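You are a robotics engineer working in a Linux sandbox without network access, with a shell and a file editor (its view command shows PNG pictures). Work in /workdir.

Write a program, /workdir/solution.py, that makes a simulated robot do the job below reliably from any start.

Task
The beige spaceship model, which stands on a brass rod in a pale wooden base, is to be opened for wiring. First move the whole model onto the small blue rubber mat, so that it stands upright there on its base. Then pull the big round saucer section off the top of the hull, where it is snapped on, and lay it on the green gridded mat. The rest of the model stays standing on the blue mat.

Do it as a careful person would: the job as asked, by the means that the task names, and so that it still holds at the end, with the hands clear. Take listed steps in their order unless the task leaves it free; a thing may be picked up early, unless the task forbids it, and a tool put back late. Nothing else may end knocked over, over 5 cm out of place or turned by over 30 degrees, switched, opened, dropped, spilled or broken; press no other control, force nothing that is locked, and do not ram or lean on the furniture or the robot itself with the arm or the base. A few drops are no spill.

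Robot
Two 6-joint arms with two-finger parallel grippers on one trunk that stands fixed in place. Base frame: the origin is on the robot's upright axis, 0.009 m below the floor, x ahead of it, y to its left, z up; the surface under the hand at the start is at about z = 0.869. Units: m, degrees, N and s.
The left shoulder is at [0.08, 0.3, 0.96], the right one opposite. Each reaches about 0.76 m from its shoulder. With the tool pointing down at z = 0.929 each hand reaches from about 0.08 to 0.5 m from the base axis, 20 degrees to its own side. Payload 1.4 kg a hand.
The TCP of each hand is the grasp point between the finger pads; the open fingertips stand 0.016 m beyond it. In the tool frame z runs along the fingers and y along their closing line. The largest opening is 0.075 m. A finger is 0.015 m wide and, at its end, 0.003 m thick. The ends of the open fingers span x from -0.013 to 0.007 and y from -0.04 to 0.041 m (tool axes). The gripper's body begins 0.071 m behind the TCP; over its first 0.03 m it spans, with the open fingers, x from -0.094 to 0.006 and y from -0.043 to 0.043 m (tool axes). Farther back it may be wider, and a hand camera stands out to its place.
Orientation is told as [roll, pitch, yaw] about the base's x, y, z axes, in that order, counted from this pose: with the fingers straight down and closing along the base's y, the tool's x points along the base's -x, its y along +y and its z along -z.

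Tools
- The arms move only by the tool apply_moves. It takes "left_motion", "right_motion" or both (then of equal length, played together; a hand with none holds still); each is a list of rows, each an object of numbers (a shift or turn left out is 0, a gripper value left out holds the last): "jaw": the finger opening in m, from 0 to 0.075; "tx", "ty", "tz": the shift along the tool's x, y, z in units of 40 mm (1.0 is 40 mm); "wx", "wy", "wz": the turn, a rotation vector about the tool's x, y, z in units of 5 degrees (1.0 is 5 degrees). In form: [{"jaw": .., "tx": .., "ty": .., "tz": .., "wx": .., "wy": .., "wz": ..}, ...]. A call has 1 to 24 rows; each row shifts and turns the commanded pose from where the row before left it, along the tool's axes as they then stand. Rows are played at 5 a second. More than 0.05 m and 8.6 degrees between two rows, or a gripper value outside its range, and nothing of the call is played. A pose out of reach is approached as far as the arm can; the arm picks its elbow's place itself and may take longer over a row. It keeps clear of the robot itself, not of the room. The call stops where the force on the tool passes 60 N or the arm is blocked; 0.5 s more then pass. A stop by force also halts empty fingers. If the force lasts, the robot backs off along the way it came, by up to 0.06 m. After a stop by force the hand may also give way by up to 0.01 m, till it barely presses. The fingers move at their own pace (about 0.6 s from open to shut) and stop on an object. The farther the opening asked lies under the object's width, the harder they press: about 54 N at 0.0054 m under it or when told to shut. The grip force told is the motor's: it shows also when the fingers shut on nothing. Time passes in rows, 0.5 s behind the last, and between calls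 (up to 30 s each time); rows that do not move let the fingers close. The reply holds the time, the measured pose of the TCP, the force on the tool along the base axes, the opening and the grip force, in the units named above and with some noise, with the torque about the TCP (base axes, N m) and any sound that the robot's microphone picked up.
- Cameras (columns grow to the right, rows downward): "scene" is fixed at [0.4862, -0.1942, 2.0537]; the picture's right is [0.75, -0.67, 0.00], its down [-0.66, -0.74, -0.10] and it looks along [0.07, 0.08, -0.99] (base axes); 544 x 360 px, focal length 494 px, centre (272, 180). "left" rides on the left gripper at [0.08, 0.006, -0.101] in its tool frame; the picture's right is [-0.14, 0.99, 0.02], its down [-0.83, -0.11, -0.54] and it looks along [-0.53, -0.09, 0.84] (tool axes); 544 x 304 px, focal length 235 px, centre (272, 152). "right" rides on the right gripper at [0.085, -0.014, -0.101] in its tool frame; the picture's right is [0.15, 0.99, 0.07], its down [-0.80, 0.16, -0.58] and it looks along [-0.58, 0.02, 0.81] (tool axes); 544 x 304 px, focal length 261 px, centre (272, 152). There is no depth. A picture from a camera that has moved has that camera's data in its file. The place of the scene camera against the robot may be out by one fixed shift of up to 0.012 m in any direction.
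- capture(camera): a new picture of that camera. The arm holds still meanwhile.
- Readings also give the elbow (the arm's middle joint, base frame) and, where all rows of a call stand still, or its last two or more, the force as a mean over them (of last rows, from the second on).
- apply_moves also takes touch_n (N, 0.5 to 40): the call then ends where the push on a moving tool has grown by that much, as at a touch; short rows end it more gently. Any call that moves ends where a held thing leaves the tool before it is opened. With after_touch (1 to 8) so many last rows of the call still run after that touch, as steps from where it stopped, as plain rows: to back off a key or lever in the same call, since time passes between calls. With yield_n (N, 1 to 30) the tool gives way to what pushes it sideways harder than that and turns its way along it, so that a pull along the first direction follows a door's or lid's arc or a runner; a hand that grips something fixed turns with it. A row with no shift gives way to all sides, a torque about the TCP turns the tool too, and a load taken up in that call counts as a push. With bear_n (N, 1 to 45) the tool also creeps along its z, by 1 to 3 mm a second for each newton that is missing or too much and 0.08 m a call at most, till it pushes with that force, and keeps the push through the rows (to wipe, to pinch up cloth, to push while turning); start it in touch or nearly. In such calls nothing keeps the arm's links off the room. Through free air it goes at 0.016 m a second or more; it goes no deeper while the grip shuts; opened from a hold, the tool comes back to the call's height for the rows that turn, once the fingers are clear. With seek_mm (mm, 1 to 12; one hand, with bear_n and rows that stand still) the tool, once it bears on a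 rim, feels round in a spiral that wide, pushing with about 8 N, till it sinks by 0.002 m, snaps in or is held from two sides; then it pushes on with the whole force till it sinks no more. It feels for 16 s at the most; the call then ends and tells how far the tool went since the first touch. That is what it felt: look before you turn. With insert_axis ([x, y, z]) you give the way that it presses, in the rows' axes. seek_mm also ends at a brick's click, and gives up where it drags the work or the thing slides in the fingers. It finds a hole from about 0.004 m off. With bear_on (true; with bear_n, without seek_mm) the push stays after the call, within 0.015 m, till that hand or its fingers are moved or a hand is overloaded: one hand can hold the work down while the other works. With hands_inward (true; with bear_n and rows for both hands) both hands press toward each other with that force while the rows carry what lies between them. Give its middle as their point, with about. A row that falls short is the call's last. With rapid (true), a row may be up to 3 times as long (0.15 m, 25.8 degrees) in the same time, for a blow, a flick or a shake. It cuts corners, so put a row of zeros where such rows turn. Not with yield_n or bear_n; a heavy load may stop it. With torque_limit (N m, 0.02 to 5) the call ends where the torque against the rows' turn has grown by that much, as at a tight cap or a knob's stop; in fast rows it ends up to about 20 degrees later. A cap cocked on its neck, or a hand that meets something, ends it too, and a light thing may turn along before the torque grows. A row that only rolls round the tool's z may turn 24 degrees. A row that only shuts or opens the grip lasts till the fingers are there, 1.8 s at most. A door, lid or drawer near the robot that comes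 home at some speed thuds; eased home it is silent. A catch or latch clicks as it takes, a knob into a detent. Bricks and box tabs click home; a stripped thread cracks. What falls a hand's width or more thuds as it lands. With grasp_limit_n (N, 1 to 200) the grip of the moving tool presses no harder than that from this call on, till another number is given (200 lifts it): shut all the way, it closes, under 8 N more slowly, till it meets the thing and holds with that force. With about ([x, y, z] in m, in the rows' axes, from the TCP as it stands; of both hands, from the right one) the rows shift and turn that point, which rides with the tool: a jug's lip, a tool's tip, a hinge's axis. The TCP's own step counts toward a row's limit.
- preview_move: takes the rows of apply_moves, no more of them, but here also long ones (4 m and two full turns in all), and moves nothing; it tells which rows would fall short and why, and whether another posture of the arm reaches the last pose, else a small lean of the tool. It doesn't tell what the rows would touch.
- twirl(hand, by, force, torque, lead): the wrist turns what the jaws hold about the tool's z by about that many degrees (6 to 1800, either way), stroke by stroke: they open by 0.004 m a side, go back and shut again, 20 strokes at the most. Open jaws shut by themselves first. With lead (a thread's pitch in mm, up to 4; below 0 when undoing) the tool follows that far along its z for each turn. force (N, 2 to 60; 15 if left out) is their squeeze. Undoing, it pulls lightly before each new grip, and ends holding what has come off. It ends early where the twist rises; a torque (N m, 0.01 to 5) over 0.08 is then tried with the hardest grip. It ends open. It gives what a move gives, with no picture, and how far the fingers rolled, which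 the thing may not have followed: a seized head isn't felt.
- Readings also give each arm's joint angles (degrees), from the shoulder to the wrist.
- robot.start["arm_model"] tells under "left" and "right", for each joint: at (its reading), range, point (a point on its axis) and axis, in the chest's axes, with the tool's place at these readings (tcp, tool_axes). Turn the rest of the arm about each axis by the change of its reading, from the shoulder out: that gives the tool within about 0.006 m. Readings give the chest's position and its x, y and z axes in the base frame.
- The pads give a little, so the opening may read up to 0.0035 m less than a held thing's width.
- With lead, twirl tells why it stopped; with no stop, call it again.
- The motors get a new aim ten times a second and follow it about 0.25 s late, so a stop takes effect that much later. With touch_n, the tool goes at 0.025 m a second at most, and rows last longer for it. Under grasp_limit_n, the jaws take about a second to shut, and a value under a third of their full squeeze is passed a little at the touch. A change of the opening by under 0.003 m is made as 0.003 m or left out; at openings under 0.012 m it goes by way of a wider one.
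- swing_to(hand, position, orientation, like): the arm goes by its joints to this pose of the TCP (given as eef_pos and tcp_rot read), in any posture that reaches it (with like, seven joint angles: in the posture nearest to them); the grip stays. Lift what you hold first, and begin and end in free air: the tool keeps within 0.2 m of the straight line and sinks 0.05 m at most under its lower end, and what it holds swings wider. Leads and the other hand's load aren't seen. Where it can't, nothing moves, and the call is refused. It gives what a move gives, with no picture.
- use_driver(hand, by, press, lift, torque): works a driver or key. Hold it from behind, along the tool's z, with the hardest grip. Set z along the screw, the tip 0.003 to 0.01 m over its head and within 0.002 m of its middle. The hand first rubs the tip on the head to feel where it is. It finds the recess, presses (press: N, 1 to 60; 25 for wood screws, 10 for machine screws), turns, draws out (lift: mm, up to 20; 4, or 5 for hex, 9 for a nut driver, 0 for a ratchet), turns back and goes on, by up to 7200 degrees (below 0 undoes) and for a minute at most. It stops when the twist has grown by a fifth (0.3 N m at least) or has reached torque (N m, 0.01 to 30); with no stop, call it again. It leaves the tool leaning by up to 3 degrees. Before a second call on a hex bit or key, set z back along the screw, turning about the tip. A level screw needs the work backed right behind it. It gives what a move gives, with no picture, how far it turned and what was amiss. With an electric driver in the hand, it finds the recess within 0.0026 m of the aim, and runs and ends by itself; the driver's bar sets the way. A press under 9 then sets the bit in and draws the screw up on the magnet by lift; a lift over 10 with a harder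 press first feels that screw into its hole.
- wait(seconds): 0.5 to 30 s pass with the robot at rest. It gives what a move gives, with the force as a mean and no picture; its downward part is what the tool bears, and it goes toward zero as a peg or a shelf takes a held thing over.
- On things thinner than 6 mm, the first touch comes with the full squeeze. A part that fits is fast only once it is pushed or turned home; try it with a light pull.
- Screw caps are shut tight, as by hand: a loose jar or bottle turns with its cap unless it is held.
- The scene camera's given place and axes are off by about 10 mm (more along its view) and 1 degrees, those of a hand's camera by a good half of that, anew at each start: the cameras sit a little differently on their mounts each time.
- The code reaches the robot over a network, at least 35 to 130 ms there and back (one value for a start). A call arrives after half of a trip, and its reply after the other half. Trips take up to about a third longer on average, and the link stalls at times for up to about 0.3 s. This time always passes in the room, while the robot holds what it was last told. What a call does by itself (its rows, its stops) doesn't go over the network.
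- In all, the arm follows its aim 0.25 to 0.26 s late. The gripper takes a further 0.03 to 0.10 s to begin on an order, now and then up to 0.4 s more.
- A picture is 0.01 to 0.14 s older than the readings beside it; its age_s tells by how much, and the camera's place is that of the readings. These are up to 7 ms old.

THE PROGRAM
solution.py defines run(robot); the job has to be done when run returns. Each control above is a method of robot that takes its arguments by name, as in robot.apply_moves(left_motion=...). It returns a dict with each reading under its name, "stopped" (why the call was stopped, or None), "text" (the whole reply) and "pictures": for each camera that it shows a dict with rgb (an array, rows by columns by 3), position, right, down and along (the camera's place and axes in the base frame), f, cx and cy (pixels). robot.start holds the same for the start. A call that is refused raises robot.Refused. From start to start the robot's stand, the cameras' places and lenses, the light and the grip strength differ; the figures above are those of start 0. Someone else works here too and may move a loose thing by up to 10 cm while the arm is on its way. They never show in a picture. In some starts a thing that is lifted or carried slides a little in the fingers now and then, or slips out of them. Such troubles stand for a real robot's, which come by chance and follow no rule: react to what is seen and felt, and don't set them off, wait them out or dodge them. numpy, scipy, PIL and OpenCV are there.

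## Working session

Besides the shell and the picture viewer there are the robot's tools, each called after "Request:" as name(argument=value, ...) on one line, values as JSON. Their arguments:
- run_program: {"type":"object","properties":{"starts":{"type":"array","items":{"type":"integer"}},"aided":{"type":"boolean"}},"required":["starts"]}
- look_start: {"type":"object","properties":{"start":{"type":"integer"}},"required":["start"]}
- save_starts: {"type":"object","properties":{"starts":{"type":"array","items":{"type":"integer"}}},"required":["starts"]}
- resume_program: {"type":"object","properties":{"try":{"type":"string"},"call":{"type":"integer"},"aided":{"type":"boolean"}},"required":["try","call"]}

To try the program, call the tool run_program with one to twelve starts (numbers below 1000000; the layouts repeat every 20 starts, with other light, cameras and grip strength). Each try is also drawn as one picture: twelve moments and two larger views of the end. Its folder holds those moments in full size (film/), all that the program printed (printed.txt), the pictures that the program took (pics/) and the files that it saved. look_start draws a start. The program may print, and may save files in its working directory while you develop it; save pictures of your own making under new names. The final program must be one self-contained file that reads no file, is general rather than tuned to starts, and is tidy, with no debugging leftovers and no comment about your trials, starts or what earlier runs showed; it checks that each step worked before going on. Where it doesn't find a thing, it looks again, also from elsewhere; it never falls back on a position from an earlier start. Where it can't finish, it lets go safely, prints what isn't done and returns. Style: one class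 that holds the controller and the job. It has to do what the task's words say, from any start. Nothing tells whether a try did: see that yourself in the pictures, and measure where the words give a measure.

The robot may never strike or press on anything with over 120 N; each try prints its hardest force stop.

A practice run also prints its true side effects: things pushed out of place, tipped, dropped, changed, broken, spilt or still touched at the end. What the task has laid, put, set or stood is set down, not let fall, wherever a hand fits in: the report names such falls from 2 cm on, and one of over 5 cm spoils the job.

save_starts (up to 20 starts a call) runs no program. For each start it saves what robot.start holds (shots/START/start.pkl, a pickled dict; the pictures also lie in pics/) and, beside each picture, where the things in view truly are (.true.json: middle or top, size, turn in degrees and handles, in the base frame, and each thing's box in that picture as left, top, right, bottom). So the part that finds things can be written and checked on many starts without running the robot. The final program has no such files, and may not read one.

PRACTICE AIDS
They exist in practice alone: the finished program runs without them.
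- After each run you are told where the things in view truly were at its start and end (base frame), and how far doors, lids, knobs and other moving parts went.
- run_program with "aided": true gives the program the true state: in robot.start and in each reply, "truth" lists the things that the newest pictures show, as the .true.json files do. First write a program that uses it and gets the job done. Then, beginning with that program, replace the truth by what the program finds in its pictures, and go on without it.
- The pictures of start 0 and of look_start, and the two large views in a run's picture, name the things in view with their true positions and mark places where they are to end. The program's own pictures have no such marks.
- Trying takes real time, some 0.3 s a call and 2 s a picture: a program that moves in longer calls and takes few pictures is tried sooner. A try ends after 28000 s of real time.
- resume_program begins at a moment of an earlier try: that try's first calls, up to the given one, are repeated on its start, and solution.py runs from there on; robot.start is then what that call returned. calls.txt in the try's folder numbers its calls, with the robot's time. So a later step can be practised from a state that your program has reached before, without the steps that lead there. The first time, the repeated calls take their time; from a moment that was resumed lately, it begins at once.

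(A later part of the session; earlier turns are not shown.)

```bash
cd /workdir && sed -n 860,1320p main.py
```

```text
        gain = self.doubt @ H.T @ np.linalg.inv(expected)
        step = gain @ difference(tool, self.model @ relative)
        self.doubt -= gain @ H @ self.doubt
        zeros, shift = np.split(step[first:first + 9], [6])
        arm.at, arm.points, arm.tool = arm.at - np.degrees(zeros), arm.points + shift, pose(shift) @ arm.tool
        self.scene_fix, self.model = pose(step[:3]) @ self.scene_fix, pose(step[:3]) @ self.model
        self.bench += step[2]
        for colour, mat in self.mats.items():
            if mat is not None:
                self.mats[colour] = mat + np.r_[step[:2], 0, 0]
        return relative

    def see_model(self, camera, view):
        """Find the standing model in a view: near its last place, else anywhere on the bench.

        Its first sight levels the scene camera, and the view with it.
        """
        first, share = self.model is None, 0.0
        tilt = 3 if camera != "scene" else 0.8 if first else 0.15
        if not first:
            T, share = fit(view, self.shape, self.model, self.model[:3, 3], (0.012, 0.012, 0.004), (tilt, tilt, 3))
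        if share < SEEN + 0.1:
            T, share = search(view, self.shape, self.bench, max(tilt, 0.5))
        if share < SEEN or support(view, HULL, T)[1] < SEEN - 0.1:
            return False
        self.model = upright(T)
        if first and camera == "scene":
            self.model[2, 3] = self.bench
            self.scene_fix = self.model @ np.linalg.inv(T)
            view.eye, view.axes = apply(self.scene_fix, view.eye), self.scene_fix[:3, :3] @ view.axes
        return True

    def see_mat(self, colour, view):
        view = open_bench(view, placed(self.shape, self.model) + placed(SAUCER, self.saucer))
        mat = find_mat(view, colour, self.bench + MAT_SIZES[colour][2], self.mats[colour])
        if mat is not None:
            self.mats[colour] = mat
        return mat is not None

    def see_saucer(self, view):
        """Find the saucer once it has been pulled: by itself, or left lying on the hull."""
        seat = self.model @ pose(SEAT)
        if fit(view, SAUCER, seat, seat[:3, 3], 0.005, (2, 2, 8))[1] > SEEN + 0.1:
            self.shape, self.saucer = WHOLE, None
            return True
        view, share = open_bench(view, placed(HULL, self.model)), 0.0
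        if self.saucer is not None:
            T, share = fit(view, SAUCER, self.saucer, self.saucer[:3, 3], (0.015, 0.015, 0.004), (8, 8, 8))
        if share < SEEN:
            T = find_disc(view, self.bench + LYING_HEIGHT)
        if T is not None:
            self.saucer = T
        return T is not None

    def see(self, what, camera, view):
        if what == "model":
            return self.see_model(camera, view)
        return self.see_saucer(view) if what == "saucer" else self.see_mat(what.split()[0], view)

    def survey(self, needed):
        """Look for the model, the mats and a loose saucer; for those needed, also from elsewhere."""
        wanted = [what for what in THINGS if what != "saucer" or self.shape is HULL]
        for camera, view in self.views():
            wanted = [what for what in wanted if not self.see(what, camera, view) and what in needed]
            if not wanted:
                return
        raise RuntimeError("no camera shows the " + " or the ".join(wanted))

    def look_closely(self, side):
        """Show a hand the whole model from a safe distance: the first readings may be out by centimetres."""
        arm = self.arms[side]
        for aside in (0, 20, -20):
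            rod = apply(self.model, rod_at(ROD_HEIGHT))
            outward = rod - arm.points[0]
            distance = max(0.22, np.linalg.norm(outward) - 0.6)
            if (self.travel(side, inverse(arm, grasp_at(rod, heading(outward) + aside, -distance, 18)))
                    and not self.model_moved() and self.register(side) is not None):
                return
            self.survey(["model"])
        raise RuntimeError(f"the {side} camera does not show the model")

    def model_moved(self):
        """Whether the scene camera shows the model in a new place; an arm may also just hide it."""
        before = self.model
        return self.see_model("scene", self.look("scene")) and np.any(apart(before, self.model) > (0.012, 4))

    def standing(self, T):
        return at_height(upright(T), self.bench + MAT_SIZES["blue"][2] / 2)

    def track(self, side, hold):
        """Find the held model, which may have slid in the fingers. Gives the tool's pose in its frame."""
        view, tool = self.look("scene"), self.tool(side)
        guess, sunk = tool @ np.linalg.inv(hold), self.standing(self.aimed(side) @ np.linalg.inv(hold))
        seen, share = likeliest(view, self.shape, [
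            fit(view, self.shape, T, tool[:3, 3], (0.005, 0.005, 0.01), swing)[0]
            for T, swing in ((guess, (1.5, 1.5, 4)), (sunk, (3, 3, 7)))])
        slid = np.any(apart(guess, seen) > (0.012, 3))
        self.model = between(guess, seen, 0 if share < SEEN else 1 if slid else 0.5)
        self.see_mat("blue", view)
        return np.linalg.inv(self.model) @ tool

    def off_mat(self, colour, point):
        """How far a point is from a mat's middle, along the mat and across it."""
        return np.abs(apply(np.linalg.inv(mat_pose(self.mats[colour], 0)), point)[:2])

    def model_placed(self):
        within = 0.013 if self.shape is WHOLE else 0.021
        return (self.model is not None and self.mats["blue"] is not None
                and np.linalg.norm(self.off_mat("blue", apply(self.model, MIDDLE))) < within)

    def saucer_placed(self):
        return (self.saucer is not None and apart(self.saucer, upright(self.saucer))[1] < 20
                and np.all(self.off_mat("green", self.saucer[:3, 3]) < (0.07, 0.045)))

    # ------------------------------------------------------------ planning

    def nearest_first(self, T):
        return sorted(SIDES, key=lambda side: np.linalg.norm(T[:3, 3] - self.arms[side].points[0]))

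    def posture(self, side, poses, obstacles, others=None):
        """The posture for the first of some tool poses, if all are easy and clear of things; else None."""
        arm, q = self.arms[side], None
        for tool in [*poses, poses[0]]:
            q = inverse(arm, tool, q)
            if not easy(arm, q) or clearance(balls(arm, q), obstacles) < 0.006:
                return None
            if clearance(balls(arm, q), [], others) < 0.025:
                return None
        return q

    def plan_lay(self, side, place, model, others=None, middle=(0, 0, RIM_GRIP)):
        """The tool's pose that lays the saucer at a place on the bench, or None.

        middle is the saucer's, in the tool frame. It is aimed a little beyond the place,
        since the saucer follows the finger that is drawn from under it.
        """
        place = np.r_[place[:2], self.bench]
        outward = heading(place - self.arms[side].points[1])
        for offset in sorted(range(-90, 91, 5), key=abs):
            down = grasp_at(place, outward + offset, 0.008, 22, RIM_ROLL[side]) @ pose(np.negative(middle))
            down = at_height(down, self.bench + 0.057)
            poses = [down, backed(down, RIM_CLEAR - middle[2] + 0.02), raised(down, 0.1)]
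            if self.posture(side, poses, obstacle(HULL, model), others) is not None:
                return down
        return None

    def plan_pull(self, model, bend=0):
        """The hand that pulls, with its elbow bent that much at least, and the grasps; or None."""
        hull, whole = obstacle(HULL, model), obstacle(WHOLE, model)[1:]
        pulls = []
        for side in ("right", "left"):
            down = self.plan_lay(side, self.mats["green"], model)
            for azimuth in () if down is None else (80, 90, 70, 100, 110, 125):
                rim = grasp_at(SEAT, azimuth, -RIM_GRIP, roll=RIM_ROLL[side])
                q = self.posture(side, way_in(model @ rim) + way_up(model @ rim), hull)
                if q is not None and q[2] > bend:
                    pulls.append((side, rim, down, balls(self.arms[side], q)))
        for angle, (side, rim, down, others) in product(ROD_ANGLES, pulls):
            rod = grasp_at(rod_at(ROD_HEIGHT), angle, 0.012)
            if self.posture(OTHER[side], way_in(model @ rod), whole, others) is not None:
                return side, rim, rod, down
        return None

    def goal(self, azimuth):
        """The model's pose on the blue mat."""
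        top = np.r_[self.mats["blue"][:2], self.bench + MAT_SIZES["blue"][2]]
        return pose(top) @ turn("z", azimuth) @ pose(-MIDDLE)

    def plan_carry(self):
        """The hand, its grasp on the rod and the model's heading on the mat.

        The base is turned toward the mat's length as far as leaves the saucer within easy reach.
        """
        now = heading(self.model[:, 0])

        def cost(change):
            return max(abs(wrap(now + change + BASE_TURN - self.mats["blue"][2], 180)), 30) + 0.3 * abs(change)

        def holding(side, rod, model):
            return self.posture(side, way_in(model @ rod), obstacle(self.shape, model)[1:])

        rated = []
        for angle, beyond, side in product(ROD_ANGLES, (0.014, 0.006), SIDES):
            rod = grasp_at(rod_at(ROD_HEIGHT), angle, beyond)
            q = holding(side, rod, self.model)
            if q is not None:
                rated.append((abs(angle - ROD_ANGLES[0]) + 3 * max(0, 42 - q[2]) - 1800 * beyond, side, rod))
        grasps = [(side, rod) for _, side, rod in sorted(rated, key=lambda item: item[0])]
        changes = sorted(range(-90, 91, 10), key=cost)
        for bend, change in [*product([50], changes[:4]), *product([40, 0], changes)]:
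            goal = self.goal(now + change)
            grasp = next((grasp for grasp in grasps if holding(*grasp, goal) is not None), None)
            if grasp and (self.shape is HULL or self.plan_pull(goal, bend)):
                return *grasp, now + change
        raise RuntimeError("no hand can carry the model to the blue mat")

    # ------------------------------------------------------------ the steps

    def approach(self, side, grasp, opening):
        """Bring the fingers round a place on the model, led by the hand's own camera."""
        target = self.model @ grasp
        if not self.travel(side, inverse(self.arms[side], backed(target, STANDOFF))):
            return False
        for distance in (STANDOFF, 0.05, 0, 0, 0, None):
            relative = self.register(side) if self.held or not self.model_moved() else None
            if relative is None:
                break
            target, miss = self.model @ grasp, np.abs(apply(np.linalg.inv(relative), grasp[:3, 3]))
            if np.all(miss < np.array([0.006, 0.0025, 0.005]) * (2 if distance is None else 1)):
                return True
            if distance == STANDOFF:
                self.set_jaw(side, opening)
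            if distance is None or not self.move(side, backed(target, distance), 0.012):
                break
            self.settle(side, 0.004 if distance else 0.002)
        self.move(side, backed(target, STANDOFF), 0.015)
        self.set_jaw(side, OPEN)
        return False

    def take(self, side, grasp, what):
        """Grasp the rod or the saucer's rim, and check by the opening that it is held."""
        if not self.approach(side, grasp, AJAR if what == "rod" else OPEN):
            return False
        self.held[side] = what
        self.set_jaw(side, 0.0, ROD_GRIP if what == "rod" else SAUCER_GRIP)
        if self.gripping(side):
            return True
        self.let_go(side, grasp)
        return False

    def let_go(self, side, grasp):
        """Take the strain off a hand, open it and draw it back the way it came to its grasp."""
        if self.arms[side].load:
            self.bear(side, 0.0)
        start = self.model @ grasp if self.gripping(side) else self.aimed(side)
        self.set_jaw(side, AJAR if self.held.pop(side) == "rod" else OPEN, SAUCER_GRIP)
        self.move(side, start, 0.008)
        self.settle(side, 0.005)
        self.move(side, backed(start, STANDOFF), 0.015)
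        self.set_jaw(side, OPEN)

    def lift(self, side):
        """Take over the model's weight, whatever it is, till it leaves the bench."""
        height = self.tool(side)[2, 3]
        for load in np.arange(5.0, 17.0):
            if not self.bear(side, load) or not self.gripping(side):
                return False
            if self.tool(side)[2, 3] > height + 0.01:
                return (self.move(side, raised(self.aimed(side), CARRY_HEIGHT - 0.006), 0.006, load - 1.5)
                        and self.settle(side, 0.005))
        return False

    def carry(self, side, azimuth):
        """Carry the model low over the bench, leg by leg, watching it and the mat. Gives the last hold."""
        first = hold = np.linalg.inv(self.model) @ self.tool(side)
        going = self.lift(side)
        if going:
            self.arms[side].bias[1] -= 1.0  # the shoulder's friction turns round as the arm draws in
        for _ in range(20):
            hold = self.track(side, hold)
            if not (going and self.gripping(side) and np.all(apart(first, hold) < (0.024, 12))):
                break
            now, goal = upright(self.aimed(side) @ np.linalg.inv(hold)), self.goal(azimuth)
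            left = apart(at_height(now, goal[2, 3]), goal)
            if np.all(left < (0.004, 3)):
                self.model = goal
                self.move(side, goal @ hold, 0.004)
                self.settle(side, 0.006)
                break
            leg = at_height(between(now, goal, 1 / np.ceil(max(left / (0.05, 15)))), self.bench + CARRY_HEIGHT)
            going = self.move(side, leg @ hold, 0.012) and self.settle(side, 0.005)
        return hold

    def set_down(self, side, hold):
        """Let the bench take the model's weight, and right the model where it has come to lean."""
        for _ in range(3):
            if self.gripping(side):
                self.move(side, self.standing(self.model) @ hold, 0.004, 0.0)
                hold = self.track(side, hold)
            if apart(self.model, upright(self.model))[1] < 3:
                break
        self.model = self.standing(self.model)

    def move_model(self):
        side, rod, azimuth = self.plan_carry()
        self.park(OTHER[side], [between(self.model, self.goal(azimuth), share) for share in (0.5, 1)])
        if self.take(side, rod, "rod"):
            self.set_down(side, self.carry(side, azimuth))
            self.let_go(side, rod)

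    def tug(self, side, peak):
        """Pull upward with that force for a moment, while the other hand presses down."""
        rising = np.arange(peak, self.arms[side].load, -1.0)[::-1]
        forces = np.r_[rising, peak, np.arange(peak, STEADY_PULL, -1.5), min(peak, STEADY_PULL)]
        rows = {}
        for hand, loads in ((side, forces), (OTHER[side], -np.minimum(forces + 2, MOST_PRESS))):
            arm = self.arms[hand]
            rows[hand] = [row for load in loads for row in advance(arm, arm.aim, arm.bias, load)]
        count = max(map(len, rows.values()))
        return self.play({hand: own + [{"tx": 0.0}] * (count - len(own)) for hand, own in rows.items()})

    def pull(self, side):
        """Tug ever harder till the saucer comes off. True where it is then in the hand."""
        holder, start = OTHER[side], self.aimed(side)
        height, post = self.tool(side)[2, 3], self.tool(holder)
        for peak in np.arange(4.0, MOST_PULL, 1.5):
            played = self.tug(side, peak)
            drift = np.abs(difference(post, self.tool(holder))[:3])
            firm = self.gripping(side) and self.gripping(holder) and np.all(drift < (0.015, 0.015, 0.035))
            if re.search("heard:.*pop", self.reading["text"]) or (firm and self.tool(side)[2, 3] > height + 0.04):
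                self.shape = HULL
            if self.shape is HULL or not (played and firm):
                break
        off = self.shape is HULL and self.gripping(side)
        if off:
            sprung = self.tool(side)[2, 3] > height + 0.06
            for target in way_up(start)[int(sprung):]:
                self.insist(side, target, 0.02, SAUCER_WEIGHT)
                self.settle(side, 0.012)
        elif self.gripping(side):
            self.bear(side, 0.0)
        else:
            self.resume(side)
        self.bear(holder, 0.0)
        return off

    def bring(self, side, down):
        """Take the held saucer across, high above the bench, and then down to just over its place."""
        start = self.aimed(side)
        swing = turn("z", heading(down[:, 2]) - heading(start[:, 2])) @ pose(axes=start[:3, :3])
        high = at_height(pose(down[:3, 3]) @ swing, min(start[2, 3], down[2, 3] + 0.33))
        for target in (high, raised(down, 0.06)):
            self.insist(side, target, 0.018)

    def lay(self, side, hold, down):
        """Centre the held saucer over the green mat and lower it till the mat bears it."""
        other = self.arms[OTHER[side]]
        self.bring(side, down)
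        for _ in range(3):
            self.settle(side, 0.005)
            if not self.gripping(side):
                break
            view, tool = self.look("scene"), self.tool(side)
            guess = tool @ np.linalg.inv(hold)
            seen, share = fit(without(view, placed(HULL, self.model)), SAUCER, guess, tool[:3, 3], 0.009, (5, 5, 10))
            self.saucer = seen if share > SEEN else guess
            hold = np.linalg.inv(self.saucer) @ tool
            self.see_mat("green", view)
            fresh = self.plan_lay(side, self.mats["green"], self.model,
                                  balls(other, other.aim), np.linalg.inv(hold)[:3, 3])
            if fresh is None or apart(down, fresh)[0] < 0.012:
                break
            down = fresh
            self.insist(side, raised(down, 0.06), 0.012)
        if not self.insist(side, down, 0.006, 0.0):  # never opened in the air: it goes down where it is
            self.insist(side, at_height(self.aimed(side), down[2, 3]), 0.006, 0.0)
        self.saucer = pose(np.r_[(self.tool(side) @ np.linalg.inv(hold))[:2, 3], self.bench + LYING_HEIGHT])

    def leave_saucer(self, side):
        """Open the fingers and draw them off the lying saucer, to the side if need be; only then rise."""
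        self.held.pop(side)
        for opening in (0.04, 0.055, OPEN):
            self.set_jaw(side, opening, SAUCER_GRIP)
        arm, start = self.arms[side], self.aimed(side)
        for swing in (0, 10, -10, 20, -20, 30, -30):
            end = turn("z", swing) @ start
            end[:2, 3] = self.saucer[:2, 3]
            if inverse(arm, backed(end, RIM_CLEAR), arm.aim) is not None:
                self.move(side, backed(end, RIM_CLEAR), 0.012)
                self.see_saucer(self.look("scene"))
                if self.saucer is None or np.linalg.norm((self.tool(side) - self.saucer)[:2, 3]) > RIM_CLEAR - 0.024:
                    break
        self.move(side, raised(self.aimed(side), 0.08))

    def open_model(self):
        plan = self.plan_pull(self.model)
        if plan is None:
            self.move_model()
            return
        side, rim, rod, down = plan
        if not self.travel(side, inverse(self.arms[side], backed(self.model @ rim, STANDOFF))):
            self.park(side)
        if not self.take(OTHER[side], rod, "rod"):
            return
        if self.take(side, rim, "saucer"):
            hold = np.linalg.inv(self.model @ pose(SEAT)) @ self.tool(side)
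            if self.pull(side):
                self.lay(side, hold, down)
                self.leave_saucer(side)
            else:
                self.let_go(side, rim)
        self.let_go(OTHER[side], rod)
        self.park_both()

    def fetch_saucer(self):
        """Slide a finger under the rim of a saucer that lies elsewhere, and lay it on the green mat."""
        for side in self.nearest_first(self.saucer):
            here, down = (self.plan_lay(side, place, self.model) for place in (self.saucer[:3, 3], self.mats["green"]))
            if here is None or down is None:
                continue
            rim = at_height(backed(here, 0.012), self.bench + 0.048)
            if not self.travel(side, inverse(self.arms[side], raised(backed(rim, 0.075), 0.08))):
                continue
            if all(self.move(side, backed(rim, distance), 0.008) and self.settle(side) for distance in (0.075, 0)):
                self.set_jaw(side, 0.0, SAUCER_GRIP)
            self.held[side] = "saucer"
            if self.insist(side, raised(rim, 0.08), 0.008, SAUCER_WEIGHT):
                self.lay(side, grasp_at(np.zeros(3), 0, -RIM_GRIP - 0.01, roll=RIM_ROLL[side]), down)
            self.leave_saucer(side)
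            self.park(side)
            return
        raise RuntimeError("no hand can take up the saucer where it lies")

    def get_ready(self):
        for side in SIDES:
            self.move(side, raised(self.aimed(side), 0.08), 0.04)
            self.park(side)
            self.calibrate(side)

    def next_step(self):
        """Look how things stand. Gives the first step that is still to do, or None."""
        self.survey(THINGS)
        if not self.model_placed():
            return self.move_model
        if self.shape is WHOLE:
            return self.open_model
        return None if self.saucer_placed() else self.fetch_saucer

    def work(self):
        self.get_ready()
        self.survey(["model"])
        near, far = self.nearest_first(self.model)
        self.look_closely(far)
        self.park(far)
        self.look_closely(near)
        tries = {self.move_model: 6, self.open_model: 5, self.fetch_saucer: 3}
        while tries.get(step := self.next_step()):
            tries[step] -= 1
            step()

    def run(self):
        try:
            self.work()
        except (RuntimeError, self.robot.Refused) as trouble:
            print("Stopped:", trouble)
        self.park_both()
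        undone = [what for what, done in (("the model is not seen standing on the blue mat", self.model_placed()),
                                          ("the saucer is still on the hull", self.shape is HULL),
                                          ("the saucer is not seen lying on the green mat", self.saucer_placed()))
                  if not done]
        print("Not done: " + "; ".join(undone) if undone else "Done.")


def run(robot):
    ModelOpener(robot).run()
```

```bash
cd /workdir && cat dbg.py; cat ed.py; cat mont.py
```

```text
# ================= development logging =================
np.set_printoptions(precision=3, suppress=True, linewidth=220)
_S = SimpleNamespace(depth=0, me=None, truth=None, n=0, pic=0)
def _f(v):
    if isinstance(v, np.ndarray) and v.shape == (4, 4):
        e = Rotation.from_matrix(v[:3, :3]).as_euler("xyz", degrees=True)
        if abs(v[2, 2]) > 0.8: return f"T{v[:3,3]}{e.round(1)}"
        return f"H{v[:3,3]}az{heading(v[:,2]):.0f} dip{-np.degrees(np.arcsin(v[2,2])):.1f}"
    if isinstance(v, SimpleNamespace): return "ns"
    if isinstance(v, (tuple, list)): return "(" + ",".join(map(_f, v[:6])) + ")"
    if isinstance(v, (float, np.floating)): return f"{v:.3f}"
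    if isinstance(v, np.ndarray) and v.ndim > 1: return f"arr{v.shape}"
    if isinstance(v, np.ndarray) and v.shape == (6,): return str(v.round())
    return str(v)
def _p(*a):
    with open("log.txt", "a") as f: print(f"[{_S.n:3d}]" + " " * _S.depth, *a, file=f)
def _wrap(name, quiet=False):
    orig = getattr(ModelOpener, name)
    def w(self, *a, **k):
        _S.me = self
        if not quiet: _p(name, *map(_f, a))
        _S.depth += 1
        try: r = orig(self, *a, **k)
        finally: _S.depth -= 1
        extra = ""
        if name in ("see_model", "register", "track"): extra = f"{_f(self.model)} bench {self.bench:.4f} {_err(self.model)}"
        if name == "register": A = self.arms[a[0]]; extra += f" dq{(A.nominal.at - A.at).round(1)} sh{((A.points - A.nominal.points)[0] * 1000).round()}"
        if name == "see_mat": extra = _f(self.mats[a[0]])
        if name == "see_saucer": extra = _f(self.saucer)
        if name in ("tug", "move", "bear", "settle", "set_jaw", "travel"):
            s = a[0]; d = difference(self.aimed(s), self.tool(s))
            extra = f"err{(d[:3]*1000).round()}{np.degrees(d[3:]).round(1)} F{np.array(self.reading[s+'_ft_force'])} w{self.reading[s+'_grip_width']} g{self.reading[s+'_grasp_force']}"
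        _p(name if quiet else "=" + name, *(map(_f, a) if quiet else ()), "->", _f(r), extra)
        return r
    setattr(ModelOpener, name, w)
def _err(T):
    o = (_S.truth or {}).get("spaceship model")
    if o is None or T is None: return ""
    return f"vs true {((apply(T, (-.055, -.006, .1725)) - o['centre']) * 1000).round()} yaw {o.get('yaw')} tilt {o.get('tilt')} foot {o.get('foot_top_z')}"
for _n in "park calibrate survey look_closely approach take let_go lift carry move_model pull lay open_model leave_saucer set_down fetch_saucer".split():
    if hasattr(ModelOpener, _n): _wrap(_n)
for _n in "tug move bear settle set_jaw travel see_model see_mat see_saucer register plan_carry track resume".split(): _wrap(_n, True)
_fit0, _search0 = fit, search
def _draw(view, shape, T):
    im = cv2.resize((view.rgb[..., ::-1] * 255).astype(np.uint8), None, fx=2, fy=2, interpolation=cv2.INTER_CUBIC)
    e = outline(view, shape, T, 3)
    if len(e.points):
        for p, b in zip(e.pixels, match(view, e, 1)[1]):
            cv2.circle(im, tuple(((p + 0.5) * 2).astype(int).tolist()), 1, (0, 255, 0) if b > 0.5 else (0, 0, 255), -1)
    _S.pic += 1
    cv2.imwrite(f"fit_{_S.n:03d}_{_S.pic:02d}.jpg", im)
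def fit(view, shape, guess, *a):
    T, s = _fit0(view, shape, guess, *a)
    if not getattr(_S, "mute", False):
        d = difference(pose(a[0]), T @ np.linalg.inv(guess) @ pose(a[0]))
        _p("fit", _f(T), f"share {s:.2f} moved{(d[:3]*1000).round()}{np.degrees(d[3:]).round(1)}", _err(T) if (shape is WHOLE or shape is HULL) and len(view.rgb) == 360 else "")
        _draw(view, shape, T)
    return T, s
def search(view, shape, *a):
    _S.mute = True
    T, s = _search0(view, shape, *a)
    _S.mute = False
    _p("search", _f(T), f"share {s:.2f}")
    if T is not None: _draw(view, shape, T)
    return T, s
class _Robot:
    def __init__(self, robot): self.r = robot; self.start = robot.start; self.Refused = robot.Refused
    def __getattr__(self, name):
        def call(**k):
            r = getattr(self.r, name)(**k); _S.n += 1
            t = r.get("truth")
            with open("raw.txt", "a") as f: print(f"#### {_S.n} {name}", {a: ([{x: round(y, 3) for x, y in row.items()} for row in b] if isinstance(b, list) and isinstance(b[0], dict) else b) for a, b in k.items()}, "\n" + r["text"][:1500], file=f)
            if t:
                t = t["things"] if isinstance(t, dict) and "things" in t else t
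                for o in t:
                    old = (_S.truth or {}).get(o["name"])
                    if old and "centre" in o and "centre" in old and np.linalg.norm(np.subtract(o["centre"], old["centre"])) > 0.008 and not any(w in o["name"] for w in ("tape", "wire", "deflector")):
                        _p("TRUTH moved", o["name"], old["centre"], o["centre"], "yaw", o.get("yaw"), "tilt", o.get("tilt"), o.get("foot_top_z"))
                _S.truth = {**(_S.truth or {}), **{o["name"]: o for o in t}}
            notes = [l for l in r["text"].split("\n") if any(w in l for w in ("heard", "reach", "left the", "slip"))]
            if r.get("stopped") or notes: _p("!!", r.get("stopped"), notes)
            return r
        return call
def run(robot):
    m = ModelOpener(_Robot(robot)); m.run()
    print("time", m.reading["time"])
import warnings; warnings.simplefilter("ignore")
class Ed:
    def __init__(s,f='main.py'): s.f=f;s.s=open(f).read()
    def rep(s,a,b):
        assert s.s.count(a)==1,(s.s.count(a),a)
        s.s=s.s.replace(a,b)
    def span(s,a,z,b):
        assert s.s.count(a)==1,(s.s.count(a),a)
        i=s.s.index(a);j=s.s.index(z,i+1);s.s=s.s[:i]+b+s.s[j:]
    def save(s): open(s.f,'w').write(s.s)
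import sys,glob
from PIL import Image,ImageDraw
ds=sorted(glob.glob(f'runs/{sys.argv[1]}_*'),key=lambda s:int(s.split('start')[1]))
W=Image.new('RGB',(4*453,300*((len(ds)+3)//4)))
for i,d in enumerate(ds):
    im=Image.open(d+'/film.png').convert('RGB').crop((18,600,622,1000)).resize((453,300),Image.LANCZOS)
    ImageDraw.Draw(im).text((4,286),d[9:],fill='white');W.paste(im,(i%4*453,i//4*300))
W.save('/tmp/m.png')
```

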